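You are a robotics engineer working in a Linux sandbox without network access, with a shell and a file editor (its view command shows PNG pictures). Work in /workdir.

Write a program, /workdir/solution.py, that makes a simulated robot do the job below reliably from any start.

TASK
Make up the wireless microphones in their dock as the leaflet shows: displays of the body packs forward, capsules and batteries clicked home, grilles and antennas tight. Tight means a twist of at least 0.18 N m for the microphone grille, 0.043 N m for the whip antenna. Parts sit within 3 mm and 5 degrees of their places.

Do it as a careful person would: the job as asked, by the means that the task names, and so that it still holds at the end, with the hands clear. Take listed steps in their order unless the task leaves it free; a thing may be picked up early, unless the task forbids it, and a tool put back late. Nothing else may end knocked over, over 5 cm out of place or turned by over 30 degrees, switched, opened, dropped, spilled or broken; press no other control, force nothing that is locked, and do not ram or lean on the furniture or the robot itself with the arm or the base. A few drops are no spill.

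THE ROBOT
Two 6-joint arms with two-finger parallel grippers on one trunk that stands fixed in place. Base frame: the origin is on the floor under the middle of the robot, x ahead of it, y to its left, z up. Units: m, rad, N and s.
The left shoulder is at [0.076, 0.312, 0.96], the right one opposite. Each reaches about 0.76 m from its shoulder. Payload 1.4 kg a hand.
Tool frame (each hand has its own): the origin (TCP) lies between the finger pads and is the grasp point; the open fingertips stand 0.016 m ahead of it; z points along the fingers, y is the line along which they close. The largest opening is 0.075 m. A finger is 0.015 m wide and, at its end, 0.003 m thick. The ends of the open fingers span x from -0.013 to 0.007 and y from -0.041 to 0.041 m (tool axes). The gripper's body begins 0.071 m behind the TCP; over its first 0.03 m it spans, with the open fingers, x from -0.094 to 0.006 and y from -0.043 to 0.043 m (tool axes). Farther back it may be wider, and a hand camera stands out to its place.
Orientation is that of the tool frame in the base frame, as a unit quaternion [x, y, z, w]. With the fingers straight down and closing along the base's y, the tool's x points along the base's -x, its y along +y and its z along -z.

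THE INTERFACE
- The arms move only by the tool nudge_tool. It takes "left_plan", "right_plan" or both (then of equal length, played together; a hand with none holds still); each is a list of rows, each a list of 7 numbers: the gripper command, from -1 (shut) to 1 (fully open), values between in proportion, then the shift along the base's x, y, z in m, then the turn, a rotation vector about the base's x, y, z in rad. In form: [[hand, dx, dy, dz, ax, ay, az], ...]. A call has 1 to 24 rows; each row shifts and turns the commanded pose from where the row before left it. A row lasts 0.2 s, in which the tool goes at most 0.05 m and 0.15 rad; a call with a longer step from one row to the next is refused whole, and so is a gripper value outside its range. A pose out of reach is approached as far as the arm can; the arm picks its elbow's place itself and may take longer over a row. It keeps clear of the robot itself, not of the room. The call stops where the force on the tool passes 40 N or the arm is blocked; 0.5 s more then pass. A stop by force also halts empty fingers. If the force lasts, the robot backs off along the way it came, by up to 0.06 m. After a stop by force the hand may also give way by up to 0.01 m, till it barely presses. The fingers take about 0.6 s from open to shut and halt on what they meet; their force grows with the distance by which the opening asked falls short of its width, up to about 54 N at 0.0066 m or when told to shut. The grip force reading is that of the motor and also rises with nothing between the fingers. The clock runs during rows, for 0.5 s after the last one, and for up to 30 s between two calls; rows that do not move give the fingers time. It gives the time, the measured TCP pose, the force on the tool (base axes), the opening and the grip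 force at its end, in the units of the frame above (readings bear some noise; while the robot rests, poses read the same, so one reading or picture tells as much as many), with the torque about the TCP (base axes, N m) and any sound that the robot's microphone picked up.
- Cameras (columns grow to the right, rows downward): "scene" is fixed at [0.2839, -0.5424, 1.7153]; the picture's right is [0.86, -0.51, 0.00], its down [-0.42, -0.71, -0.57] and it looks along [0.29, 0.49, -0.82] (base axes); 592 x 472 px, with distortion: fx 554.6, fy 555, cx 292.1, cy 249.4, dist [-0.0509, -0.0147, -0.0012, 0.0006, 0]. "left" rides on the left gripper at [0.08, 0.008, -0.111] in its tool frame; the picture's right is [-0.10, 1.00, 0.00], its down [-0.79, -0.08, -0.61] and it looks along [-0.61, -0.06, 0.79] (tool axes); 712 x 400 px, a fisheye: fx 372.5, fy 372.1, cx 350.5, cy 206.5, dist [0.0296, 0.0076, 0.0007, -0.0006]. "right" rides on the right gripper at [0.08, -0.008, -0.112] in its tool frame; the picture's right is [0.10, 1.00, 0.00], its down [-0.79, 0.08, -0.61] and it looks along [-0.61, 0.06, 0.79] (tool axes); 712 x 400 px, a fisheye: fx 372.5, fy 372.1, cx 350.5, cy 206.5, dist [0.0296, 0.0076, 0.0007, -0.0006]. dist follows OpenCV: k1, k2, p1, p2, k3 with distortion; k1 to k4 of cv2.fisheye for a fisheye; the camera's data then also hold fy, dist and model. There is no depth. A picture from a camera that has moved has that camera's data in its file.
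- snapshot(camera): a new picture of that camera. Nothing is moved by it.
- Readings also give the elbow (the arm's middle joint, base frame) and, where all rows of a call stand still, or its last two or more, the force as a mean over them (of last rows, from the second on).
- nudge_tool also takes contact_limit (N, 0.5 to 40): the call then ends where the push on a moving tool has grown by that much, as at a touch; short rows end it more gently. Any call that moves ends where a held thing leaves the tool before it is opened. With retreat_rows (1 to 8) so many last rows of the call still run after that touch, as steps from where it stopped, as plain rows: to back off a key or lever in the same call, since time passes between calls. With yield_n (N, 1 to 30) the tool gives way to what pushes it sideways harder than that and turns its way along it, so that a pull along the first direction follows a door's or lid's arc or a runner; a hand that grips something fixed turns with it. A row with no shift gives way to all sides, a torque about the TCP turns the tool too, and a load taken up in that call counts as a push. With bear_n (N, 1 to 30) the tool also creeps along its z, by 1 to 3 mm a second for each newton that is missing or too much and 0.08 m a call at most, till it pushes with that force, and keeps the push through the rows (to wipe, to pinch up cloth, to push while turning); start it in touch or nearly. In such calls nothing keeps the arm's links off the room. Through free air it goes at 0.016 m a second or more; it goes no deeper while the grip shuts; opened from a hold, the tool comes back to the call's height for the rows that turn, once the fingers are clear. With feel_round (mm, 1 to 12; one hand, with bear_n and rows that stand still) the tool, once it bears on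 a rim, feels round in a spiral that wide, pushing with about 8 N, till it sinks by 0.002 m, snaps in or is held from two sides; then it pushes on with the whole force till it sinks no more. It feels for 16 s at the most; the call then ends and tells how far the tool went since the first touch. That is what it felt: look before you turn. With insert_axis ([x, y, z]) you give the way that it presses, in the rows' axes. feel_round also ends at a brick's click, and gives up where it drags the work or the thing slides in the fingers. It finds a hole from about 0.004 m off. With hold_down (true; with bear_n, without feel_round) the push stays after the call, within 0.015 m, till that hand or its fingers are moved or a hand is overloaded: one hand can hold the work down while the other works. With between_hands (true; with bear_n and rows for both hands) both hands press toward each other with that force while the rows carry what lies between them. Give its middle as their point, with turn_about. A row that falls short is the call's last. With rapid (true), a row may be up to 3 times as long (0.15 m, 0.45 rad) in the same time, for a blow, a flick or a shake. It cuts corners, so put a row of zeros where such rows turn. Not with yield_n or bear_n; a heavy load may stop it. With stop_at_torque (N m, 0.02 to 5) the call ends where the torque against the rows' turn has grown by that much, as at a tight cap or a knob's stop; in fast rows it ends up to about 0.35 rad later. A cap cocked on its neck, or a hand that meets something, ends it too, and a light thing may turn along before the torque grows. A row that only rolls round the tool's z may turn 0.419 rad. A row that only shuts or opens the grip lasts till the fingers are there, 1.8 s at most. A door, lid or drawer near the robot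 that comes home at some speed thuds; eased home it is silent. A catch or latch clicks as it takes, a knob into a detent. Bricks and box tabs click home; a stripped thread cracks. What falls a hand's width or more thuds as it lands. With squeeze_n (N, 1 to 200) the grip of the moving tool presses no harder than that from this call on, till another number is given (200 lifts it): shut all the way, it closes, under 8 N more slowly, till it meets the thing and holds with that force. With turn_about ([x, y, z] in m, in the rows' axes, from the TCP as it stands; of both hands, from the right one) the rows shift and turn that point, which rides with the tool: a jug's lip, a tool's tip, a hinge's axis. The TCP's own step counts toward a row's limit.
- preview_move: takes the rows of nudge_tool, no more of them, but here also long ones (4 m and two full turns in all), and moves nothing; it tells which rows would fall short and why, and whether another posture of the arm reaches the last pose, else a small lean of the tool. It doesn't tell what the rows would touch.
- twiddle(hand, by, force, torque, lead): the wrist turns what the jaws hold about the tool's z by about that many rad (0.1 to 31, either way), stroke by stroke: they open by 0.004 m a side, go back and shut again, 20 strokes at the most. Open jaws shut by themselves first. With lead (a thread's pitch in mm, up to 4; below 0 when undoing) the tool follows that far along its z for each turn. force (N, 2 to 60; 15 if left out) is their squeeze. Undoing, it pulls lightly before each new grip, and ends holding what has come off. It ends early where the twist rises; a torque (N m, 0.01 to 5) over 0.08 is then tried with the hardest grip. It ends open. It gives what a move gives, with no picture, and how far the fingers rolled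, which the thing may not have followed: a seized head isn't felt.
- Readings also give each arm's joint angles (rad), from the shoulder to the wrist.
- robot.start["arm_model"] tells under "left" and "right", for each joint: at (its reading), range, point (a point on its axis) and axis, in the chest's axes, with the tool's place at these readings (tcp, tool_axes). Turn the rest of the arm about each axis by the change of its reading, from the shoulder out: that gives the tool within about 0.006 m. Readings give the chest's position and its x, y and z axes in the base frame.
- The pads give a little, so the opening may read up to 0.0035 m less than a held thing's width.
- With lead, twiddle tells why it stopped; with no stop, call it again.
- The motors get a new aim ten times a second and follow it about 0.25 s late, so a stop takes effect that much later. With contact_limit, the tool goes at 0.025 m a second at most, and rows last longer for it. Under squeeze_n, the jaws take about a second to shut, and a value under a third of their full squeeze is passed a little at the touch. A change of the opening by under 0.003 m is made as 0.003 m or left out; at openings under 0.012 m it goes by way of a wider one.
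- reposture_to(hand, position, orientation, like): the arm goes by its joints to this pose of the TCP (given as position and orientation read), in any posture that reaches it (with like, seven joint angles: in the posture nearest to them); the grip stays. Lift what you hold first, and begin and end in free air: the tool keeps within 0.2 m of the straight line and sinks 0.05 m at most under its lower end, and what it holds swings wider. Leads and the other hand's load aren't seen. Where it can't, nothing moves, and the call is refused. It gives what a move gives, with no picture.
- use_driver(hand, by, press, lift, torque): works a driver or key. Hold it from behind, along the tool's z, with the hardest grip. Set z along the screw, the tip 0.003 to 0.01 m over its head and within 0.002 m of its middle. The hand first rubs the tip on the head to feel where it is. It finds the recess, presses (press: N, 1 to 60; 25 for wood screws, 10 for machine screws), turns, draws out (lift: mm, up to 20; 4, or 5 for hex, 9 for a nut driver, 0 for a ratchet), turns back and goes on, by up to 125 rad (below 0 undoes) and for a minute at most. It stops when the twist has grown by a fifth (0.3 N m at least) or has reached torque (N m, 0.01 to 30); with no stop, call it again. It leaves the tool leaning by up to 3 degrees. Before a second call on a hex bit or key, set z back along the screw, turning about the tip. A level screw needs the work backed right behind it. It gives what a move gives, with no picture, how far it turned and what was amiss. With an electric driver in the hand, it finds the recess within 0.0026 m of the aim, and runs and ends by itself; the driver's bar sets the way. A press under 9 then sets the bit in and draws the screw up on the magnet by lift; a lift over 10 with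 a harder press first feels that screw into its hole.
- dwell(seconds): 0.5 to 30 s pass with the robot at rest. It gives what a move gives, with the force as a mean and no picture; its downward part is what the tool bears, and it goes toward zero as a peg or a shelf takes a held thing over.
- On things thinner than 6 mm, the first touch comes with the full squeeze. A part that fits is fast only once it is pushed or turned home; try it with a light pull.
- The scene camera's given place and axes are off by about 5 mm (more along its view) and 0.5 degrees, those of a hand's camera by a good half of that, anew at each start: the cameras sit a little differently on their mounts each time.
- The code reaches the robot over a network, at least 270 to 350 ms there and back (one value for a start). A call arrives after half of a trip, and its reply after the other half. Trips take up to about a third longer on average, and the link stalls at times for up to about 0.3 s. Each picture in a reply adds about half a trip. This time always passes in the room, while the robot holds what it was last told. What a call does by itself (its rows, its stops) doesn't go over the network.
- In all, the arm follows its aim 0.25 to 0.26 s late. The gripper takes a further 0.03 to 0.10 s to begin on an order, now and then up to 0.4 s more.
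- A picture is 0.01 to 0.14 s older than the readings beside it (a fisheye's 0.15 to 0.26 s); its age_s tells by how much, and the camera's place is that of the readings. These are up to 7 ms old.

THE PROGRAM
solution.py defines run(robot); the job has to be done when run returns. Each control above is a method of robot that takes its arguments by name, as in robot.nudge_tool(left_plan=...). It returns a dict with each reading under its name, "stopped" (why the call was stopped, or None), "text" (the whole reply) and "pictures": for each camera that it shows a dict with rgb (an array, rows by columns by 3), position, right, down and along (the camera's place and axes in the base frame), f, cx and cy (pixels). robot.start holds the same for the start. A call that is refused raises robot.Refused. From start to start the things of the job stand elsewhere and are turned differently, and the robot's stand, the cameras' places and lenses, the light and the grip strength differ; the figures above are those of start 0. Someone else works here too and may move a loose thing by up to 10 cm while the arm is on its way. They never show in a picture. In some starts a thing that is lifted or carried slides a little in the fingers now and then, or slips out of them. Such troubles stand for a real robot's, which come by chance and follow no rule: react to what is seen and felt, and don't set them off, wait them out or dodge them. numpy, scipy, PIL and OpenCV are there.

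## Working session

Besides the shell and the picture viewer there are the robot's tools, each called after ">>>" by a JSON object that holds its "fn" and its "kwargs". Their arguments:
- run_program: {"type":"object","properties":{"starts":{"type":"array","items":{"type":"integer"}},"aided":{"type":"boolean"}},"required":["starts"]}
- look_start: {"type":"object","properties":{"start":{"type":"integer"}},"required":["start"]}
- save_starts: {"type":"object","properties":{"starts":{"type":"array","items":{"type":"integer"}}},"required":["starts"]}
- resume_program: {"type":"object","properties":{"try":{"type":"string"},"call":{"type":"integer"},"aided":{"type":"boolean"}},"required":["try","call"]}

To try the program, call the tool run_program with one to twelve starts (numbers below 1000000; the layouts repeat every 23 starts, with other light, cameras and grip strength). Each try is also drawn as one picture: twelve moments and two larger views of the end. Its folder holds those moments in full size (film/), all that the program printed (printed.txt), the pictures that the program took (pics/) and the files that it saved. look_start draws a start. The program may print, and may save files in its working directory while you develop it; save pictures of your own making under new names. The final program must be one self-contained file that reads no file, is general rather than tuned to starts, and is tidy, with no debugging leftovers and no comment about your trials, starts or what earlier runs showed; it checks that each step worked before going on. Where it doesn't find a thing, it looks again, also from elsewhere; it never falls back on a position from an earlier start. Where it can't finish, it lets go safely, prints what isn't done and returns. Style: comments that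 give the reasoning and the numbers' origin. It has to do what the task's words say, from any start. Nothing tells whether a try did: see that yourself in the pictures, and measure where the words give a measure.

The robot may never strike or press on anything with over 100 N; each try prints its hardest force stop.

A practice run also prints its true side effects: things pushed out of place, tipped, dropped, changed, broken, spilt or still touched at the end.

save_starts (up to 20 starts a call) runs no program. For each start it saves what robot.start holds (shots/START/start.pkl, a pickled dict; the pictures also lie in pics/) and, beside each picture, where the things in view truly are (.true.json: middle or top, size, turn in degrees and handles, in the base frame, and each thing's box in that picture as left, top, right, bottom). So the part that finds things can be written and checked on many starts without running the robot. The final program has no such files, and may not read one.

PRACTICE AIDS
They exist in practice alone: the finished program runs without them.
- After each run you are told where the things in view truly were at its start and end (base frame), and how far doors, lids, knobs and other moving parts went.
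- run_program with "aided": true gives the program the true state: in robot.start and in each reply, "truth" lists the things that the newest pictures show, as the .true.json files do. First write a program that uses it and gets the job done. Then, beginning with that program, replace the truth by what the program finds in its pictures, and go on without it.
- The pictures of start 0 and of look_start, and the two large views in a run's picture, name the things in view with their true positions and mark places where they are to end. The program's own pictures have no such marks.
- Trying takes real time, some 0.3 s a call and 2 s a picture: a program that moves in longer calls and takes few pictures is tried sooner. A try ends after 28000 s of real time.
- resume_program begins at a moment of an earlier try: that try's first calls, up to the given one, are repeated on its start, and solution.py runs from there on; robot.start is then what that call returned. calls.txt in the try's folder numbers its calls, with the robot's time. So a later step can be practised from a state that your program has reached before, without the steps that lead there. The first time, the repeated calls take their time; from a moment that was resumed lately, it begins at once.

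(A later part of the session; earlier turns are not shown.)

```bash
cd /workdir && cat src/h_fitting.py
```

```text
# ----------------------------------------------------------------------------
# Fitting parts: setting them in, pressing them home, screwing them tight
# ----------------------------------------------------------------------------
HOVER = 6 * MM
# Where to aim, try by try, when a part lands on the rim of its seat: twice at the middle, then round it.
HOPS = [(0, 0)] * 2 + [(radius * MM * np.cos(a), radius * MM * np.sin(a))
                       for radius, first in ((1.1, 0), (2.0, 30)) for a in (first + np.array([0, 120, 240, 60, 180, 300])) * DEG]


class Fitter(Hands):
    def landing(self, arm, mouth):
        """Turns of turntable, shoulder and elbow that bring the held thing's foot to a point, and how far off
        it would land, sideways and outward, if the shoulder turned alone."""
        foot = arm.load.T[:3, 3]
        J = arm.jacobian_at(foot)[:, :3]
        turns = np.linalg.solve(J, mouth - foot)
        across = J - np.outer(J[:, 1], J[2] / J[2, 1])
        return turns, (np.linalg.norm(across, axis=0) * np.abs(turns))[[0, 2]]

    def line_up(self, arm, mouth, within):
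        """Trim single joints till the shoulder alone would set the held thing's foot on a point.

        Each joint that moves adds its own stick and slip, so the last millimetres are left to just one.
        """
        for _ in range(10):
            turns, miss = self.landing(arm, mouth)
            if miss.max() < within:
                return True
            foot = arm.load.T[:3, 3]
            rise, change = arm.jacobian_at(foot)[2], np.zeros(6)
            change[[0, 2]] = turns[[0, 2]] * (miss > within)
            height = foot[2] - mouth[2] + rise @ change
            if not 3 * MM < height < 10 * MM:
                change[1] = (HOVER - height) / rise[1]
            arm.trim(change)
        return False

    def relax(self, arm):
        """Stop pushing, and stay."""
        arm.follow([arm.q], free=False)
        arm.allow_for_strain()

    def watch(self, arm, eyes, seat):
        """Look at the held thing and its seat with each of these arms' cameras."""
        shares = []
        for eye in eyes:
            self.sees(eye, arm.load)
            length, share = self.seen.get(seat.base, (0, 0))
            shares += [share] * int(length > 8)
        if max(shares, default=1) < 0.45:
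            seat.base.grain = seat.base.root.grain = np.inf
            raise Trouble('the %s is not where it was thought to be' % seat.base.name)

    def hover(self, arm, eyes, seat, spin, hop):
        """Line the held thing up over its seat, till new pictures ask for no more than a trifle.

        Gives whether it is free of the seat: a thread may catch unawares, and the light part below then rises with it.
        """
        thing, fit, askew = arm.load, seat.fit, True
        for _ in range(4):
            if askew:
                arm.go(self.tool_for(arm, seat.at(fit.entry + HOVER) @ spin), 0.3, 2 * MM, thing.local[:3, 3])
            self.watch(arm, eyes, seat)
            if seat.holds(thing):
                return False
            mouth = place(seat.at(fit.entry - MM), (*hop, 0))
            was = self.landing(arm, mouth)[1].max()
            askew = np.abs(gap(thing.T, seat.at(0) @ spin)[3:]).max() > 1.5 * DEG or was > 10 * MM
            if not askew and self.line_up(arm, mouth, fit.aim) and was < 4 * fit.aim:
                break
        return True

    def set_back(self, arm, seat):
        """Lower the held thing till the part that has risen with it sits in this seat again."""
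        T = arm.T
        self.creep(arm, lambda height: shift(0, 0, height) @ T, -max(seat.miss(seat.part)[1], 0), 1)
        self.relax(arm)
        seat.take_to_be(0, 2)

    def lowest_stop(self, arm, seat, spin):
        """How far the hand can follow the thing into its seat and still back off, the way that it lies in the fingers now."""
        tools = self.tool_for(arm, seat.at(seat.fit.stops) @ spin)
        there, *after = ((joint_room(q) > 0) & (self.world.room(arm, q, arm.width, low=True) > -MM)
                         for q in arm.joints(tools @ shift(0, 0, -BACK_OFF * np.array([[0], [0.5], [1]]))))
        if not there.any():
            raise Trouble('the %s has turned in the hand' % arm.load.name)
        return seat.fit.stops[np.argmax(there * (1 + sum(after)))]

    def insert(self, arm, seat, spin):
        """Set the held thing into its seat, so far that it can be let go."""
        thing, fit = arm.load, seat.fit

        def tool(height):
            return self.tool_for(arm, seat.at(height) @ spin)

        self.carry_to(arm, seat.at(fit.entry + 0.02) @ spin)
        mouth = place(seat.at(fit.entry), [(0, 0, 0), (0, 0, 0.008)])
        eyes = self.call_witness(arm, mouth, tool(fit.entry), tool(self.lowest_stop(arm, seat, spin)))
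        self.watch(arm, eyes, seat)
        for hop in HOPS:
            self.lowest_stop(arm, seat, spin)
            if not self.hover(arm, eyes, seat, spin, hop):
                print('   caught', seat.miss(thing), tr(self.world, thing, seat.base))  # DEV
                if not seat.base.loose:
                    self.set_back(arm, seat.below)
                return
            print('   hop', np.array(hop) * 1e3, 'lined up', gap(thing.T, seat.at(fit.entry) @ spin) * 1e3, tr(self.world, thing))  # DEV
            bottom = self.lowest_stop(arm, seat, spin)
            for _ in range(3):
                turns = self.landing(arm, seat.at(fit.entry - 0.005)[:3, 3])[0]
                arm.trim(np.eye(6)[1] * turns[1])
                if seat.miss(thing)[1] < fit.entry - 0.003:
                    break
            print('   set in', gap(thing.T, seat.at(fit.entry) @ spin) * 1e3, tr(self.world, thing))  # DEV
            # A part that slips off under a push sends the hand diving, so only one in a deep seat gets pushed.
            if bottom < seat.miss(thing)[1] < fit.entry - 2.5 * MM:
                self.creep(arm, tool, bottom, 3 * fit.deep)
            if seat.miss(thing)[1] < fit.release:
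                self.relax(arm)
                thing.shake(1)
                seat.base.jolt(1)
                self.watch(arm, eyes, seat)
                print('   seen', gap(thing.T, seat.at(fit.landing) @ spin) * 1e3, tr(self.world, thing, seat.base))  # DEV
                if seat.holds(thing):
                    return
            if seat.miss(thing)[1] < fit.entry - 0.01 and not self.creep(arm, tool, fit.entry, 3):
                raise Trouble('the %s is stuck' % seat.name)
            self.withdraw(arm, shift(0, 0, fit.entry + HOVER - seat.miss(thing)[1]) @ arm.T)
            arm.allow_for_strain()
            seat.base.shake(1)
            seat.base.loosen(spread_of((0, 0, 3 * (seat.shape is ANTENNA)), 0))
            self.check_load(arm)
        raise Trouble('the %s did not go in' % seat.name)

    def leave_in(self, arm, seat, spin, height):
        """Let go of a part that comes to rest in its seat at about that height; it may also stick or slide on."""
        thing = arm.load
        thing.seat, thing.slide = seat, spread_of((0, 0, max(seat.miss(thing)[1] / MM, 4) / 2), 0)
        thing.rest_on(seat.base, seat.home @ shift(0, 0, height) @ spin, seat.fit.play, seat.home[:3, 3])
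        thing.loosen(0.3 * thing.slide)
        seat.base.jolt(0.7)
        self.let_go(arm, seat.fit.station['gap'])
        self.confirm(arm, thing)

    def press(self, arm, tool, point):
        """Bear straight down with a point of the tool from the pose `tool`, ever harder, till a click is heard."""
        top = place(tool, point)

        def height():
            return place(arm.T, point)[2]

        def bear(forces, z):
            T = shift(0, 0, z - top[2]) @ tool
            arm.follow([arm.joints(T)] * len(forces), speed=0.25, free=False, rest=2,
                       push=[(-force * UP, place(T, point)) for force in forces])

        force, most = 0.0, min(28, hardest_push(arm.side, arm.q, point))
        for _ in range(30):
            was = height()
            bear([force], was - 4 * MM)
            print('   press %.1f' % force, (place(arm.T, point) - top) * 1e3, arm.force, arm.heard)  # DEV
            slid = np.linalg.norm((place(arm.T, point) - top)[:2]) > 9 * MM
            stalled = was - height() < 1.5 * MM
            if self.clicked(arm) or slid or (stalled and force == most):
                break
            force = min(force + 2 * stalled, most)
        bear(np.linspace(force, 0, 4)[1:], height() + 0.3 * MM * force)
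        arm.allow_for_strain()
        return self.clicked(arm)

    def clicked(self, arm):
        return 'snap' in arm.heard or 'click' in arm.heard

    def press_with_fingertips(self, seat):
        world, thing = self.world, seat.part
        station = Station(world, thing, seat.at(0), seat.miss(thing)[1] + 0.02, 0, PRESSES[thing.shape], pushing=True).check()
        if station.cost.min() == NO:
            raise Trouble('no hand can press the %s' % seat.name)
        a, v, g = np.unravel_index(station.cost.argmin(), station.cost.shape)
        arm, above = world.arms[a], inverse(station.T) @ station.poses[v] @ station.grasps.T[g]
        print('   press with', arm.side, 'tilt %.0f' % (TILTS[g % len(TILTS)] / DEG), 'cost %.1f' % station.cost.min())  # DEV
        self.park(arm.partner)
        arm.shut(10)

        def tool(lift):
            # When the catch gives, the tips slip back toward the arm, so they start beyond the middle.
            T = seat.at(seat.miss(thing)[1] + lift) @ above
            return shift(2.5 * MM * unit(T[:3, 2] * [1, 1, 0])) @ T

        self.travel(arm, arm.joints(tool(0.015) @ shift(0, 0, -0.03)))
        self.expect(arm, thing)
        top = place(thing.T, [(0, 0, thing.shape.size[2])])
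        for eye in self.call_witness(arm, top, tool(0.003), tool(-seat.miss(thing)[1]))[:-1]:
            world.look(eye)
        arm.go(tool(0.003), within=1.5 * MM, point=FINGER_EDGE)
        for eye in world.arms:
            world.look(eye)
        arm.go(tool(0.002), within=1 * MM, point=FINGER_EDGE)
        arm.heard = ''
        clicked = self.press(arm, tool(-PRESS_HOVER), FINGER_EDGE)
        sunk = place(inverse(seat.at(thing.shape.size[2])) @ arm.T, FINGER_EDGE)[2]
        seat.take_to_be(0 if clicked else max(sunk, 0), 2)
        thing.jolt(1)
        arm.go(shift(0, 0, 0.012) @ arm.T)
        self.back_off(arm)
        arm.allow_for_strain()
        arm.open_to(0.05)
        self.confirm(arm, thing)
        return clicked


class Strokes:
    """A hand that stands round an upright part and turns it clockwise, a swing at a time. It may lean on it `along` a direction."""
    LEAN, GIVE = 4 * DEG, 18 * MM  # how far a microphone gives way in its socket, and the hand at most

    def __init__(self, hands, thing, along):
        self.middle, self.give = thing.middle, np.r_[self.GIVE * along, self.LEAN * np.cross(UP, along)]
        swings = [widest_swing(hands.world, arm, thing, self.leant(1)) for arm in hands.world.arms]
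        a = np.argmin([swing[0] for swing in swings])
        if swings[a][0] == NO:
            raise Trouble('no hand can turn the %s' % thing.name)
        arm, (_, g, self.low, self.high, self.door) = hands.world.arms[a], swings[a]
        self.hands, self.arm, self.thing, self.heading = hands, arm, thing, self.door
        self.grasp, self.width = TURNING[thing.shape].T[g], TURNING[thing.shape].width[g]
        print('   strokes', arm.side, 'tilt %.0f' % (TILTS[g % len(TILTS)] / DEG), 'cost %.1f' % swings[a][0], np.array(swings[a][2:]) / DEG)  # DEV
        hands.park(arm.partner)
        hands.approach(arm, thing, rot_z(self.door) @ self.grasp, self.width, SWING_GAP)
        # A look from each end of the swing teaches the estimate this arm's errors there.
        for end in (self.low, self.high):
            self.axis = thing.T
            self.swing_to(end)
            hands.expect(arm, thing)
        self.axis, self.give[:3] = thing.T, 0.008 * along
        self.middle = place(self.axis, (0, 0, self.grasp[2, 3]))
        # The friction of shoulder and elbow swamps the twist, except where the swing hardly moves them.
        headings = np.linspace(self.low, max(self.low, self.high - 35 * DEG), 14)
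        q = arm.joints(self.axis @ rot_z(headings + np.array([[-DEG], [DEG]])) @ self.grasp)
        self.gauge = headings[np.abs(q[1] - q[0])[:, 1:3].sum(1).argmin()]

    def leant(self, share):
        """How the part has given way under this share of the force on it."""
        return shift(self.middle) @ small_move(share * self.give) @ shift(-self.middle)

    def swing_to(self, heading, share=0, **options):
        headings = np.linspace(self.heading, heading, int(abs(heading - self.heading) / (6 * DEG)) + 2)[1:]
        self.heading = heading
        self.arm.follow(self.arm.joints(self.leant(share) @ self.axis @ rot_z(headings) @ self.grasp), **options)

    def bear(self, force, shares):
        """Take up these shares of a force in turn, going along with the part as it gives way."""
        T = self.axis @ rot_z(self.heading) @ self.grasp
        self.arm.follow([self.arm.joints(self.leant(share) @ T) for share in shares], free=False,
                        push=[(share * force, place(self.leant(share), self.middle)) for share in shares])

    def lean_on(self, force):
        """Take up a force and read off how far the hand goes along. Gives the options for swinging under it."""
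        self.bear(force, (0.3, 0.6, 1))
        aside = self.give[:3] + (self.arm.T - self.arm.tool(self.arm.goal))[:3, 3] * [1, 1, 0]
        self.give[:3] = unit(aside) * min(np.linalg.norm(aside), self.GIVE)
        return {'share': 1, 'push': (force, self.middle + self.give[:3])}

    def stroke(self, squeeze, gauged=True, force=None):
        """Gives the twist that the arm reads on the way. The squeeze limits it: the pads slip first.

        With a `force`, the hand leans on the part meanwhile.
        """
        arm, twist = self.arm, None
        self.swing_to(self.high)
        self.hands.grip(arm, self.thing, self.width, squeeze)
        leaning_on = {} if force is None else self.lean_on(force)
        if gauged:
            self.swing_to(self.gauge, speed=0.8, free=False, rest=2, **leaning_on)
            twist = (arm.torque + np.cross(arm.T[:3, 3] - place(arm.T @ inverse(self.grasp), (0, 0, self.grasp[2, 3])), arm.force))[2]
        if self.heading > self.low:
            self.swing_to(self.low, speed=0.8, free=False, rest=1, **leaning_on)
        print('   stroke sq %.0f' % squeeze, force, 'twist %.2f end %.2f' % (twist or 0, arm.torque[2]), 'give', self.give[:2] * 1e3, 'miss', gap(arm.T, arm.tool(arm.goal)) * 1e3, tr(self.hands.world, self.thing, self.thing.parent, self.thing.parent.parent))  # DEV
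        if leaning_on:
            self.bear(force, (0.6, 0.3, 0))
        arm.open_to(self.width + SWING_GAP)
        self.thing.seat.turned += self.high - self.low
        return twist

    def leave(self):
        self.swing_to(self.door)
        self.hands.back_off(self.arm)
```

```bash
cd /workdir && cat src/i_job.py; sed -n 95,306p src/d_arm.py
```

```text
# ----------------------------------------------------------------------------
# The job
# ----------------------------------------------------------------------------
TURN = 2 * np.pi
THREAD = 3 * TURN
# The squeezes for running a part down and for tightening it, and the twist that has to be read: what the task
# asks for, and as much again as such a reading is unsure.
SCREWS = {GRILLE: (10, FULL_SQUEEZE, 0.18 + 0.08), ANTENNA: (6, 30, 0.043 + 0.04)}
ATTEMPTS = 8
PATIENCE = 9000  # seconds after which no new attempt is begun; the job takes about a third of that


class Job(Mover):
    def __init__(self, robot):
        super().__init__(World(robot))
        world = self.world
        self.dock = Seat(world, 'the', DOCK, None)
        channels = ('CH1', 'CH2', 'CH3', 'CH4')
        # The seats in the leaflet's order. Their places are measured from parts that sit home.
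        handles = [Seat(world, name, HANDLE, self.dock, (*xy, 10)) for name, xy in zip(channels, SOCKETS)]
        packs = [Seat(world, name, shape, self.dock, (x, y + 0.5, 10))
                 for name, shape, (x, y) in zip(channels[2:], (BLACK_PACK, BEIGE_PACK), POCKETS)]

        def pair(shapes, below, at):
            return [Seat(world, seat.name[:3], shape, seat, at) for shape, seat in zip(shapes, below)]

        self.seats = ([self.dock] + handles + pair(RINGS, handles, (0, 0, 135))
                      + pair([CAPSULE] * 2, handles, (0, 0, 155.5)) + pair([GRILLE] * 2, handles, (0, 0, 147))
                      + packs + pair([ANTENNA] * 2, packs, (22, 0, 82.5)) + pair([BATTERY] * 2, packs, (-9, 0, 33.6)))
        self.missing = set()  # what a whole search has not found

    def loose(self, seat):
        return [thing for thing in self.world.all(seat.shape) if thing.seat is None]

    def outlook(self, seats):
        """The cost of the hardest of these seats if they are filled in turn, with no loose part in the way."""
        world, worst = self.world, 0
        spare = [t for t in world.things if t.seat is None and t.shape in FITS]
        with world.supposing(dict.fromkeys(spare)):
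            for seat in seats:
                thing = next((t for t in spare if t.shape is seat.shape and t.seat is None), None)
                if thing and seat.below.part and not seat.part and worst < NO:
                    worst = max(worst, next((cost for goal in seat.stations(thing) if (cost := goal.check().cost.min()) < NO), NO))
                    thing.seat, thing.parent = seat, seat.base
                    thing.move_to(seat.at(0))
                    world.things.append(thing)
        return worst

    def bring_within_reach(self, seat):
        """Slide the dock a little if this seat is out of the hands' reach. It is drawn by an empty pocket, so
        before a pack goes in, all later seats are thought of too."""
        later = self.seats[self.seats.index(seat):]
        for seats in ([later] if seat.shape in (BLACK_PACK, BEIGE_PACK) else []) + [[seat]]:
            if self.outlook(seats) < NO:
                return
            self.clear_hands(put_down=True)
            if self.drag(self.dock.part, partial(self.outlook, seats), DOCK_PULLS):
                break
        if self.outlook([seat]) == NO:
            raise NoWay('no hand reaches its place')

    def take_up(self, seat):
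        """Get a loose part into a hand that can seat it. Gives that arm and the part's spin on the seat."""
        for _ in range(6):
            loose = sorted(self.loose(seat), key=lambda t: np.linalg.norm(t.middle - seat.at(0)[:3, 3]))
            if not loose:
                raise Trouble('it is nowhere to be seen')
            self.bring_within_reach(seat)
            if taken := self.fetch(loose, seat):
                return taken
            if not self.make_way(loose, seat):
                break
        raise NoWay('no grasp brings it to its place')

    def mount(self, seat):
        """Bring a loose part to its seat and leave it there. A capsule is clicked home while still held."""
        arm, spin = self.take_up(seat)
        arm.heard, thing, height = '', arm.load, seat.fit.landing
        try:
            self.insert(arm, seat, spin)
        except Trouble:
            # A part that is stuck in its seat, or has slipped into it, is best left there and looked at.
            aside, above, _ = seat.miss(thing)
            if arm.load and aside < 7 * MM and above < max(seat.fit.entry + (0.015 if self.slipped(arm) else -0.008), seat.fit.release):
                self.relax(arm)
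                self.leave_in(arm, seat, spin, height)
            raise
        if seat.shape is CAPSULE:
            seat.clicked = self.clicked(arm) or self.press(arm, self.tool_for(arm, seat.at(height) @ spin), thing.local[:3, 3])
            height = 0
        elif seat.shape is ANTENNA:
            self.park(arm.partner)
            spins = spin @ rot_z(-np.arange(5, 31, 5) * DEG)
            arm.follow(arm.joints(self.tool_for(arm, seat.at(height - MM) @ spins)), speed=0.6, free=False)
            spin = spins[-1]
        self.leave_in(arm, seat, spin, height)

    def screw(self, seat):
        """Run a part down its thread lightly, then turn it hard till two strokes have read the twist that it needs.

        Its pocket holds a pack, but a handle spins freely in its socket. Leant on at the grille, it binds there
        with ten times the force. The hand leans along the dock and bears down, so that this neither tips nor slides.
        """
        light, firm, wanted = SCREWS[seat.shape]
        along = self.dock.part.T[:3, 0] * (seat.shape is GRILLE)
        strokes = Strokes(self, seat.part, along)
        while seat.turned + 2 * (strokes.high - strokes.low) < 0.85 * THREAD:
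            strokes.stroke(light, gauged=False)
        friction = np.clip(np.mean([strokes.stroke(light) for _ in range(2)]), 0.02, 0.1)
        tight, start = 0, seat.turned
        while tight < 2 and seat.turned < start + 2.5 * TURN:
            newtons = 7 if seat.turned < 1.25 * THREAD else 9
            force = newtons * (along - 1.15 * UP) if along.any() else None
            tight += strokes.stroke(firm, force=force) - friction > wanted and seat.turned > THREAD
        strokes.leave()
        seat.take_to_be(0, 1)
        seat.base.jolt(2.5)
        self.confirm(strokes.arm, seat.part)
        if tight < 2:
            raise Trouble('the %s did not come tight' % seat.name)

    def complete(self, seat):
        if seat is self.dock:
            if not self.world.all(DOCK):
                raise Trouble('it is nowhere to be seen')
            self.world.all(DOCK)[0].seat = seat
            return
        if seat.below.part is None and seat.below is not self.dock:
            self.complete(seat.below)
        self.clear_up(seat.base.root)
        self.clear_up(seat.base)
        if seat.part is None:
            seat.clicked, seat.turned = False, 0.0
            self.mount(seat)
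        if seat.shape in PRESSES:
            seat.clicked = seat.clicked or self.press_with_fingertips(seat)
            if not seat.clicked:
                raise Trouble('the %s did not click' % seat.name)
        elif seat.shape in SCREWS:
            self.screw(seat)
        elif not seat.sits():
            # No click or twist vouches for this part, and one view may mislead.
            self.inspect(seat.part)
            if not seat.sits():
                seat.part.seat = None
                raise Trouble('the %s does not sit in its place' % seat.name)
        print('   result', np.array(seat.miss(seat.part)) / [MM, MM, DEG], vs_truth(self.world, seat.part))  # DEV

    def clear_hands(self, put_down=False):
        """After trouble: let go of what is only gripped, lift what is held, and bring both arms home."""
        world = self.world
        for turn, arm in product(range(4), world.arms):
            try:
                if arm.grip == -1 and not arm.load:
                    arm.open_to(arm.width + RELEASE_GAP + 1.5 * MM)
                if turn < 1 + bool(arm.load):
                    continue
                if arm.load and (put_down or not arm.parked):
                    self.check_load(arm)
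                    if world.room(arm, arm.q[None], arm.width, loaded=True)[0] < 3 * MM:
                        T = arm.T
                        self.creep(arm, lambda height, T=T: shift(0, 0, height) @ T, 0.04, 3)
                    if put_down:
                        self.set_aside(arm)
                self.park(arm)
            except Trouble as trouble:
                print(trouble)

    def attend_to(self, seat):
        """Make a few attempts at a seat. What has gone astray might stand in the way, so it is sought first."""
        world = self.world
        for arm in world.arms:
            arm.reserve = 0
        attempts = ATTEMPTS
        while attempts > 0 and world.arms[0].time < PATIENCE:
            print('== %s  t=%.0f' % (seat.name, self.world.robot.t))  # DEV
            try:
                if set(world.lost) - self.missing or not (seat.part or self.loose(seat)):
                    self.take_stock()
                    self.missing = set(world.lost)
                self.complete(seat)
                seat.done = True
                checkpoint(self.world.robot, self)  # DEV
                return
            except Trouble as trouble:
                print('%s: %s' % (seat.name, trouble))
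                attempts -= 3 if isinstance(trouble, NoWay) else 1
                self.clear_hands(put_down=attempts % 3 == 0)  # now and then a new grasp is tried
                world.look()
        self.clear_hands(put_down=True)

    def ready_for(self, seat):
        """Nothing goes over a part that isn't in place yet."""
        earlier = self.seats[:self.seats.index(seat)]
        return all(other.done for other in earlier if other is seat.below or (seat.shape is GRILLE and other.below is seat.below))

    def review(self):
        """Look once more at each part that shows. What is gone from its place has to be done again."""
        for seat in self.seats[1:]:
            try:
                if seat.done and seat.part and seat.shape in (GRILLE, ANTENNA, BATTERY):
                    self.inspect(seat.part)
            except Trouble as trouble:
                print(trouble)
            seat.done = seat.done and seat.part is not None

    def work(self):
        for _ in range(2):
            for seat in self.seats:
                if not seat.done and self.ready_for(seat):
                    self.attend_to(seat)
            self.review()
            if all(seat.done for seat in self.seats):
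                break
        self.clear_hands(put_down=True)
        for seat in self.seats:
            if not seat.done:
                print('not done:', seat.name)
        self.lean, self.lag = np.zeros(6), Lag(side)
        self.grip, self.load, self.q, self.partner, self.heard = 1.0, None, None, None, ''
        self.take(robot.start)
        self.home, self.goal, self.command = HOME * MIRROR[side], self.q, self.q
        self.aim, self.aim_unsure = self.read, False
        self.reserve = 0.0  # room that the robot has been found to want round itself beyond the usual
        self.lens = robot.start['pictures'][side]
        self.mount = inverse(self.read) @ camera_pose(self.lens)
        self.camera = Frame(estimate, self, self.mount, spread_of(2.5, 0.35))

    def take(self, reply):
        """Note the readings of a reply."""
        side = self.side
        angles, mirror = reply[side + '_joint angles'], 1 if side == 'left' else -1
        self.angles = np.array([-mirror * angles[0], angles[1], angles[3], angles[4],
                                mirror * (angles[5] - np.pi / 2), -mirror * angles[6]])
        self.time, self.width = reply['time'], reply[side + '_width']
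        self.force = np.array(reply[side + '_contact_force'])
        self.torque = np.array(reply[side + '_wrist_torque'])
        self.set_read(pose(Rotation.from_quat(reply[side + '_orientation']).as_matrix(), reply[side + '_position']))

    def set_read(self, read):
        """Joint angles from both kinds of reading: the pose alone fixes a stretched elbow poorly."""
        J = jacobian(self.side, self.angles)
        weight = np.array([1 / 0.1] * 3 + [1 / 0.5] * 3) ** 2
        miss = gap(read, tool_at(self.side, self.angles))
        q = self.angles + np.linalg.solve(J.T @ (J * weight[:, None]) + np.eye(6) / 2.0 ** 2, J.T @ (weight * miss))
        if self.q is not None:
            self.estimate.fade(self.play, np.exp(-np.linalg.norm(q - self.q) / 0.4), PLAY)
        self.read, self.q = read, q

    def bend(self, q):
        x = self.estimate.x
        return x[self.offset] + x[self.backlash] * self.lean + x[self.sag] * levers(self.side, q)

    def ends(self):
        x = self.estimate.x
        return self.base.T @ shift(-BASE[self.side]), small_move(x[self.tip] + x[self.play])

    def tool(self, q):
        """The true tool pose at these joint readings."""
        return self.frames(q)[-1]

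    def joints(self, T):
        """The joint readings at which the tool truly has this pose."""
        base, tip = self.ends()
        q = joints_for(self.side, inverse(base) @ T @ inverse(tip))
        stretched = q[..., 2] < ELBOW_BEND
        q = q - self.bend(q)
        q[..., 2] -= stretched
        return q

    @property
    def T(self):
        return self.tool(self.q)

    @property
    def parked(self):
        return np.abs(self.goal - self.home).max() < 0.1

    def rates(self):
        T = self.T
        J = adjoint(np.eye(3), T[:3, 3]) @ jacobian(self.side, self.q)
        A = self.base.rates()
        A[:, self.offset], A[:, self.backlash], A[:, self.sag] = J, J * self.lean, J * levers(self.side, self.q)
        A[:, self.tip] = A[:, self.play] = adjoint(T[:3, :3], T[:3, 3])
        return A

    def row_to(self, command):
        """Rows that bring the robot's aim to these joint angles."""
        self.command = np.clip(command, JOINT_LOW + 0.004, JOINT_HIGH - 0.004)
        target = tool_at(self.side, self.command)
        step, self.aim = gap(target, self.aim), target
        parts = int(max(np.linalg.norm(step[:3]) / 0.049, np.linalg.norm(step[3:]) / 0.149)) + 1
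        return [[self.grip, *(step / parts)]] * parts

    def jacobian_at(self, point, q=None):
        """How a point that rides with the tool shifts for each joint."""
        q = self.q if q is None else q
        J = jacobian(self.side, q)
        return J[:3] + np.cross(J[3:].T, point - self.tool(q)[:3, 3]).T

    def rows(self, path, speed=1.0, push=None):
        """Rows that lead the joints along a path, each commanded ahead by its friction lag.

        `push` is (force, point) or one such for each waypoint: the joints are commanded so far beyond
        the path that their springs add up to just that force there, without a sideways share.
        """
        if joint_room(np.asarray(path)).min() < -0.02:
            raise Trouble('a pose is out of reach of the %s arm' % self.side)
        rows, at, turned_at = [], self.q, self.q.copy()
        threshold = np.array([1.0, 2.0, 3.0, 3.0, 2.0, 3.0]) * MM
        pushes = push if isinstance(push, list) else [push] * len(path)
        for q, push in zip(path, pushes):
            step = gap(tool_at(self.side, q), tool_at(self.side, at))
            count = max(np.linalg.norm(step[:3]) / 0.04, np.linalg.norm(step[3:]) / 0.12, np.abs(q - at).max() / 0.12)
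            for k in np.linspace(0, 1, int(count / speed) + 2)[1:]:
                now = at + k * (q - at)
                flip = (np.abs(now - turned_at) > threshold) & (np.sign(now - turned_at) != self.lean)
                self.lean = np.where(flip, np.sign(now - turned_at), self.lean)
                turned_at = np.where((now - turned_at) * self.lean > 0, now, turned_at)
                spring = 0 if push is None else push[0] @ self.jacobian_at(push[1], now) / STIFFNESS
                rows += self.row_to(now + self.lag.at(now, self.lean) + spring)
            at = q
        self.goal = at
        return rows

    def lose_aim(self):
        """The robot has changed its aim by itself. Take it to be what would hold the arm where it is."""
        self.goal, self.command = self.q, self.q + self.lag.at(self.q, self.lean)
        self.aim, self.aim_unsure = tool_at(self.side, self.command), True
        self.lag.estimate.reset(self.lag.drift, spread_of(2, 0.3))

    def take_back(self, rows):
        """These last rows are not going to be played."""
        for row in reversed(rows):
            self.aim = moved(self.aim, -np.array(row[1:]))
        self.goal, self.command = self.q, joints_for(self.side, self.aim)

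    def play_rows(self, rows, **options):
        """The robot cuts short a row that would take it too near itself, and the rows after it then go astray.
        So longer moves are previewed, and any shortfall ends a move."""
        for first in range(0, len(rows), 24):
            name, last = self.side + '_plan', first + 24
            try:
                warning = self.robot.preview_move(**{name: rows[first:last]})['text'] if len(rows) > 3 else ''
                if '(row 1:' in warning and first == 0:
                    last = 3  # it is too near already, and has to get away
                elif 'short by' in warning:
                    self.take_back(rows[first:])
                    self.reserve += 5 * MM
                    raise Trouble('the %s arm would come too near the robot itself' % self.side)
                reply = self.robot.nudge_tool(**{name: rows[first:last]}, **options)
            except self.robot.Refused as refusal:
                self.take_back(rows[first:])
                raise Trouble('the %s arm refused a move: %s' % (self.side, refusal)) from refusal
            self.take(reply)
            self.partner.take(reply)
            self.heard += reply.get('heard') or ''
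            if reply['stopped'] or 'short by' in warning + reply['text']:
                self.lose_aim()
                self.reserve += 5 * MM * (not reply['stopped'])
                raise Trouble('the %s arm was stopped: %s' % (self.side, reply['stopped'] or 'it fell short'))

    def follow(self, path, speed=1.0, push=None, free=True, rest=0):
        """Go along a path of joint readings. After a move in free air, learn from where it ended."""
        start = self.q
        self.play_rows(self.rows(path, speed, push) + [[self.grip] + [0.0] * 6] * rest)
        if not free:
            return
        surprise = gap(self.aim, tool_at(self.side, self.q + self.lag.at(self.q, self.lean)))
        if self.aim_unsure:
            self.lose_aim()
            self.aim_unsure = False
        elif np.linalg.norm(surprise[:3]) > (0.028 if self.load else 0.018) or np.linalg.norm(surprise[3:]) > 0.07:
            # Friction, and a load's unknown weight, explain a third of that at most: the arm has met something.
            print('   [%d] surprise' % self.robot.n, surprise * 1e3, 'q', self.q * 100, 'F', self.force)  # DEV
            self.goal, self.aim_unsure = self.q, True
            raise Trouble('the %s arm did not get where it was sent' % self.side)
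        else:
            drift = self.lag.learn(self.q, self.lean, self.command - self.q, np.linalg.norm(self.q - start))
            self.aim = moved(self.aim, -drift)
            self.command = self.command - np.linalg.pinv(jacobian(self.side, self.command), 0.005) @ drift

    def give_at(self, point):
        """How a point of the tool shifts for each newton on it, as a matrix."""
        J = self.jacobian_at(point)
        return J / STIFFNESS @ J.T

    def allow_for_strain(self):
        """Under a light push, the links bend by a millimetre or two more than the motors read."""
        self.estimate.loosen(self.play, spread_of(1.0, 0.3))

    def trim(self, change):
        """Move only some joints. The others' commands stay, so friction holds them just where they are."""
        lean, self.lean = self.lean, np.where(change != 0, np.sign(change), self.lean)
        slack = self.lag.at(self.q, self.lean) - self.lag.at(self.q, lean)
        half = self.row_to(self.command + slack)
        self.play_rows(half + self.row_to(self.command + change))
        self.goal = self.q

    def line(self, T, start=None):
        """Joint readings along a straight line of the tool to a true pose."""
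        start = self.tool(self.goal) if start is None else start
        step = gap(T, start)
        count = int(max(np.linalg.norm(step[:3]) / 0.012, np.linalg.norm(step[3:]) / 0.06)) + 1
        return self.joints(np.array([moved(start, step * k / count) for k in range(1, count + 1)]))

    def go(self, T, speed=0.4, within=None, point=(0, 0, 0)):
        """Go straight to a true pose; then correct till a point of the tool is `within` that of its place."""
        self.follow(self.line(T), speed)
        for _ in range(4 if within else 0):
            miss = place(T, point) - place(self.T, point)
            if max(np.hypot(*miss[:2]), abs(miss[2])) < within and np.abs(gap(T, self.T)[3:]).max() < DEG:
                break
            self.follow([self.joints(T)])

    def open_to(self, width):
        self.grip = float(np.clip(2 * width / WIDEST - 1, -1, 1))
        self.play_rows([[self.grip] + [0.0] * 6])

    def shut(self, squeeze):
        self.grip = -1.0
        self.play_rows([[self.grip] + [0.0] * 6] * 3, squeeze_n=squeeze)

    def frames(self, q, as_read=False):
        """Shoulder, elbow, pitch joint, wrist and tool as they truly lie, or as the robot itself takes them to."""
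        if as_read:
            return arm_frames(self.side, q)
        base, tip = self.ends()
        *links, tool = (base @ f for f in arm_frames(self.side, q + self.bend(q)))
        return *links, tool @ tip
```

```bash
cd /workdir && cat > /tmp/e.py <<'E'
from ed import *
edit('src/c_vision2.py',('''    def stands_free(self, shape, T):''','''    def outlined(self, shape, T, poses):
        """For poses not far from T: the share of a shape's outline at which the picture changes more across than along."""
        view, edges = self.view, Edges(self.view, [(shape, T)], [0], 6.0)
        if not len(edges.owner):
            return np.zeros(len(poses))

        def share(poses):
            points = place(poses, edges.local)
            pixels = view.project(points)
            at, in_picture = self.under(pixels)
            shown = edges.weight * in_picture * (np.linalg.norm(points - view.eye, axis=2) < self.depth[at] + 2 * MM)
            across, along = (np.linalg.norm(view.colours(pixels + 3 * way) - view.colours(pixels - 3 * way), axis=2)
                             for way in (edges.normals, edges.normals[:, ::-1] * [1, -1]))
            return np.sum(shown * np.clip((across - along) / 25, 0, 1), 1) / (shown.sum(1) + 0.15 * edges.weight.sum())

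        return in_batches(share, 300, poses)

    def stands_free(self, shape, T):'''))
between('src/e_sight.py','    def retrace(self','    def find(self','''    def retrace(self, arm, thing, share):
        """Seek, in the last picture, a thing that has slid in its seat or in the hand by more than edges can bridge.

        The `share` of its edges found so far has to be clearly beaten. Gives that share afterwards.
        """
        view, shape, parent = self.view, thing.shape, thing.parent
        slides = thing.slide * self.rng.standard_t(4, (2000, 6))
        if parent in self.arms:
            slides[:, :3] -= self.rng.uniform(-0.003, 0.035, (2000, 1)) * parent.T[2, :3] * [1, 0, 1]  # mostly it sinks
        about = shift(place(thing.local, shape.centre) if thing.pivot is None else thing.pivot)
        poses = parent.T @ about @ np.array([small_move(d) for d in slides]) @ inverse(about) @ thing.local
        canvas, screens, trials = Canvas(view), self.screens(view, [thing]), []
        for body in screens:
            at, depth = canvas.covered(*body)
            canvas.depth.flat[at] = depth
        evidence, pixels = canvas.outlined(shape, thing.T, poses), view.project(place(poses, shape.skin[::10]))
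        while len(trials) < 10 and evidence.max() > -np.inf:
            best = evidence.argmax()
            trials.append(fit_alone(view, shape, poses[best], spread_of(1.0, 2.5), screens))
            evidence[np.abs(pixels - pixels[best]).max((1, 2)) < 6] = -np.inf
        T, length, agreed = max(trials, key=lambda trial: trial[2] * np.sqrt(trial[1]))
        print('   retrace', thing.name, '%.2f -> %.2f' % (share, agreed), gap(inverse(parent.T) @ T, thing.local) * 1e3)  # DEV
        if length < 8 or agreed < max(share + 0.18, 0.45):
            return share
        slide = gap(inverse(parent.T) @ T, thing.origin) * (thing.slide > 0)
        thing.rest_on(parent, moved(thing.origin, slide), thing.freedom, thing.pivot)
        thing.loosen(0.3 * thing.slide, thing.pivot)
        return self.fit(view, arm.camera, [t for t in self.things if self.in_view(view, t)] + self.fingers[arm])[thing][1]

''')
E
cat dev/ed.py; export OPENBLAS_NUM_THREADS=1 PYTHONPATH=$PYTHONPATH:dev; python3 /tmp/e.py; grep -n "def retrace" -B3 -A3 src/e_sight.py; grep -n "def find" -B3 -A1 src/e_sight.py; cat dev/t35.py; cat dev/t34.py | head -30
```

```text
def edit(p,*pairs):
    p=p if p.startswith('/') else '/workdir/'+p
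    s=open(p).read()
    for a,b in pairs:
        assert s.count(a)==1,(s.count(a),a)
        s=s.replace(a,b)
    open(p,'w').write(s)
def between(p,a,b,new):
    p=p if p.startswith('/') else '/workdir/'+p
    s=open(p).read(); i=s.index(a); j=s.index(b,i) if b else len(s)
    open(p,'w').write(s[:i]+new+s[j:])
313-        return next(((T, parent) for _, _, T, parent, agreed in sorted(trials, key=lambda trial: -trial[0])
314-                     if agreed > 0.55 and canvas.stands_free(shape, T) > 0.7), None)
315-
316:    def retrace(self, arm, thing, share):
317-        """Seek, in the last picture, a thing that has slid in its seat or in the hand by more than edges can bridge.
318-
319-        The `share` of its edges found so far has to be clearly beaten. Gives that share afterwards.
342-        thing.loosen(0.3 * thing.slide, thing.pivot)
343-        return self.fit(view, arm.camera, [t for t in self.things if self.in_view(view, t)] + self.fingers[arm])[thing][1]
344-
345:    def find(self, canvas, camera, doubted, seen):
346-        """Look for lost and doubted things. Gives those that got a new pose.
# python3 dev/t35.py RUN look [src dir] : replay a run up to a look and save the world before it to /tmp/w_RUN_look.pkl; then show that look with the present source
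from offline import *
import re,os,builtins
G=load(); globals().update(G); run,want=sys.argv[1],int(sys.argv[2]); d=sorted(glob.glob(f'runs/{run}*'))[-1]
start,log=read_log(d); call=next(n for n,name,kw,r,k in log if name=='snapshot' and k==want); side=next(kw['camera'] for n,name,kw,r,k in log if n==call)
if not os.path.exists(f'{d}/ck{call-1}.pkl'):
    n=max(k for f in glob.glob(d+'/ck*.pkl') for k in [int(re.search(r'ck(\d+)',f)[1])] if k<call and f'CHECKPOINT {k}\n' in open(d+'/dbg.txt').read())
    robot=Spy(Tape(run,n)); job=restore(robot,run,n); G['print']=lambda *a,**k:0; ck=G['checkpoint']; G['checkpoint']=lambda *a:0; look=World.look
    def lk(w,arm=None):
        if robot.n==call-1: raise SystemExit
        return look(w,arm)
    World.look=lk
    try: job.work()
    except SystemExit as e: assert robot.n==call-1,e
    G['LIVE']=True; os.chdir(d); ck(robot,job); os.chdir('/workdir'); G['LIVE']=False; World.look=look
G['print']=builtins.print; robot=Spy(Tape(run,call-1)); job=restore(robot,run,call-1); w=job.world; fit=Sight.fit
def f2(s,*a):
    r=fit(s,*a); builtins.print('fit',{f.shape.name:'%.0f/%.2f'%v for f,v in r.items() if v[0]>3}); return r
Sight.fit=f2; forget=Sight.forget; find=Sight.find
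def f3(s,canvas,*a): s.c=canvas; return find(s,canvas,*a)
def f4(s,t): builtins.print('forget',t.name,{k:round(float(v[0]),2) for k,v in s.c.rate(t.shape,t.T[None])._asdict().items()}); forget(s,t)
Sight.find,Sight.forget=f3,f4; LOOKS[0]=want-1; G['look_logged'](w,next((a for a in w.arms if a.side==side),None))
# python3 dev/t34.py RUN name looks.. : estimated and true pose of a thing at these looks
import pickle,numpy as np,sys,glob
d0=sorted(glob.glob(f'/workdir/runs/{sys.argv[1]}*'))[-1]
for k in map(int,sys.argv[3:]):
    d=pickle.load(open(f'{d0}/ov/{k:03d}.pkl','rb'))
    print(k,d['side'],[((T[:3,3]*1e3).round().astype(int).tolist(),round(np.degrees(np.arctan2(T[1,0],T[0,0])))) for n,T in d['bodies'] if n==sys.argv[2]],[(t['centre'],t['yaw']) for t in d['truth'] or [] if sys.argv[2].split()[-1] in t['name']])
```

```bash
cd /workdir && cat > dev/t52.py <<'E'
# all held looks with a poor share: what would the new retrace do?
from t51 import *
SL=spread_of((4,0,4),(0,8,0))
def re2(view,shape,T,tool,screens):
    slides=SL*rng.standard_t(4,(2000,6)); slides[:,:3]-=rng.uniform(-.003,.035,(2000,1))*tool[2,:3]*[1,0,1]
    poses=tool@np.array([small_move(d) for d in slides])@inverse(tool)@T
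    canvas,trials=Canvas(view),[]
    for body in screens:
        at,depth=canvas.covered(*body); canvas.depth.flat[at]=depth
    evidence,pixels=canvas.outlined(shape,T,poses),view.project(place(poses,shape.skin[::10]))
    while len(trials)<10 and evidence.max()>-np.inf:
        best=evidence.argmax(); trials.append(fit_alone(view,shape,poses[best],spread_of(1.0,2.5),screens)+(evidence[best],))
        evidence[np.abs(pixels-pixels[best]).max((1,2))<6]=-np.inf
    return trials,canvas
for f,i,nm in held[int(sys.argv[1])::2]:
    view,shape,T,tool,scr=case(f,i)
    _,l0,a0=fit_alone(view,shape,T,spread_of(.3,.3),scr)
    if a0>=.6 or l0<8: continue
    trials,c=re2(view,shape,T,tool,scr); B,l,a,ev=max(trials,key=lambda t:t[2]*np.sqrt(t[1]))
    d=(inverse(tool)[:3,:3]@(place(B,shape.centre)-place(T,shape.centre))*1e3).round()
    print(f[14:17],f[-7:-4],nm[:7],'%.0f/%.2f->%.0f/%.2f'%(l0,a0,l,a),'o %.2f->%.2f'%(c.outlined(shape,T,T[None])[0],c.outlined(shape,B,B[None])[0]),d,'ACC' if a>max(a0+.18,.45) else '')
E
export OPENBLAS_NUM_THREADS=1 PYTHONPATH=$PYTHONPATH:dev; (python3 dev/t52.py 0 > /tmp/a0 &  python3 dev/t52.py 1 > /tmp/a1; wait); sort /tmp/a0 /tmp/a1 | tr -s ' ' | paste - -
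```

```text
115 072 capsule 72/0.51->70/0.48 o 0.50->0.46 [-2. -0. 2.] 	116 145 beige p 330/0.10->241/0.51 o 0.37->0.74 [ 1. -1. 29.] ACC
116 146 beige p 330/0.11->223/0.51 o 0.38->0.78 [ 6. -0. 33.] ACC	116 155 beige p 228/0.55->237/0.60 o 0.67->0.72 [-0. -0. -3.] 
116 157 beige p 233/0.55->230/0.60 o 0.70->0.74 [ 0. -1. -1.] 	116 159 beige p 228/0.60->225/0.61 o 0.73->0.75 [-0. 0. -0.] 
116 161 beige p 227/0.60->240/0.59 o 0.74->0.78 [-1. 0. -0.] 	117 128 grille 108/0.52->107/0.53 o 0.65->0.67 [ 1. 0. -1.] 
118 150 beige p 304/0.54->306/0.53 o 0.70->0.70 [0. 0. 0.] 	118 151 beige p 317/0.53->315/0.54 o 0.67->0.68 [-0. -0. 0.] 
118 155 beige p 230/0.51->230/0.51 o 0.80->0.80 [ 0. -0. -0.] 	118 156 beige p 247/0.49->245/0.50 o 0.77->0.74 [-1. -0. 1.] 
118 158 beige p 246/0.50->244/0.52 o 0.78->0.72 [ 0. -0. -0.] 	118 160 beige p 250/0.49->246/0.50 o 0.74->0.71 [ 0. 0. -0.] 
118 162 beige p 251/0.51->252/0.51 o 0.72->0.72 [ 0. 0. -0.] 	118 164 beige p 177/0.52->233/0.60 o 0.63->0.56 [-4. 0. 3.] 
119 170 beige p 287/0.59->287/0.60 o 0.81->0.81 [-0. -0. 0.] 	119 172 beige p 287/0.59->287/0.60 o 0.81->0.80 [ 0. 0. -0.] 
119 174 beige p 286/0.57->283/0.58 o 0.82->0.81 [-0. -0. 0.] 	119 176 beige p 286/0.58->283/0.59 o 0.81->0.81 [ 0. -0. 0.] 
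119 178 beige p 287/0.59->283/0.62 o 0.82->0.82 [-0. -0. 0.] 	119 180 beige p 286/0.57->283/0.60 o 0.81->0.80 [-0. -0. 1.] 
119 182 beige p 173/0.57->232/0.62 o 0.66->0.69 [-4. 0. 4.] 	123 052 red rin 60/0.53->33/0.86 o 0.66->0.53 [ -7. -0. -10.] ACC
123 185 beige p 210/0.60->205/0.63 o 0.77->0.77 [ 0. 0. -0.] 	123 186 beige p 259/0.49->253/0.51 o 0.79->0.76 [ 0. 0. -0.] 
123 188 beige p 256/0.48->262/0.50 o 0.76->0.75 [-1. -0. 1.] 	123 190 beige p 259/0.47->258/0.47 o 0.75->0.75 [-0. -0. 0.] 
123 192 beige p 261/0.50->262/0.51 o 0.79->0.79 [-1. 0. 1.] 	123 194 beige p 261/0.48->263/0.49 o 0.80->0.80 [-1. 0. 1.] 
123 196 beige p 169/0.47->231/0.58 o 0.69->0.62 [-5. 0. 4.] 	124 117 grille 73/0.14->131/0.76 o 0.24->0.77 [19. -0. 14.] ACC
124 118 grille 63/0.17->102/0.78 o 0.31->0.77 [19. -0. 15.] ACC	124 120 grille 63/0.15->103/0.77 o 0.31->0.78 [19. -0. 15.] ACC
124 122 grille 65/0.16->91/0.78 o 0.28->0.67 [19. -0. 14.] ACC	124 124 grille 64/0.18->99/0.78 o 0.32->0.79 [19. -0. 15.] ACC
124 126 grille 66/0.17->96/0.81 o 0.28->0.74 [19. -0. 14.] ACC	124 128 grille 64/0.22->100/0.82 o 0.33->0.76 [19. -0. 15.] ACC
124 129 grille 63/0.19->85/0.76 o 0.24->0.72 [20. -0. 14.] ACC	126 059 blue ri 77/0.51->62/0.65 o 0.70->0.62 [22. 0. 18.] 
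126 060 blue ri 78/0.54->66/0.68 o 0.58->0.60 [24. 1. 16.] 	126 065 blue ri 82/0.57->66/0.70 o 0.55->0.59 [23. 1. 17.] 
126 081 capsule 45/0.59->50/0.59 o 0.60->0.58 [ 1. -0. -2.] 	126 083 capsule 40/0.58->40/0.61 o 0.55->0.54 [-1. 0. 1.] 
```

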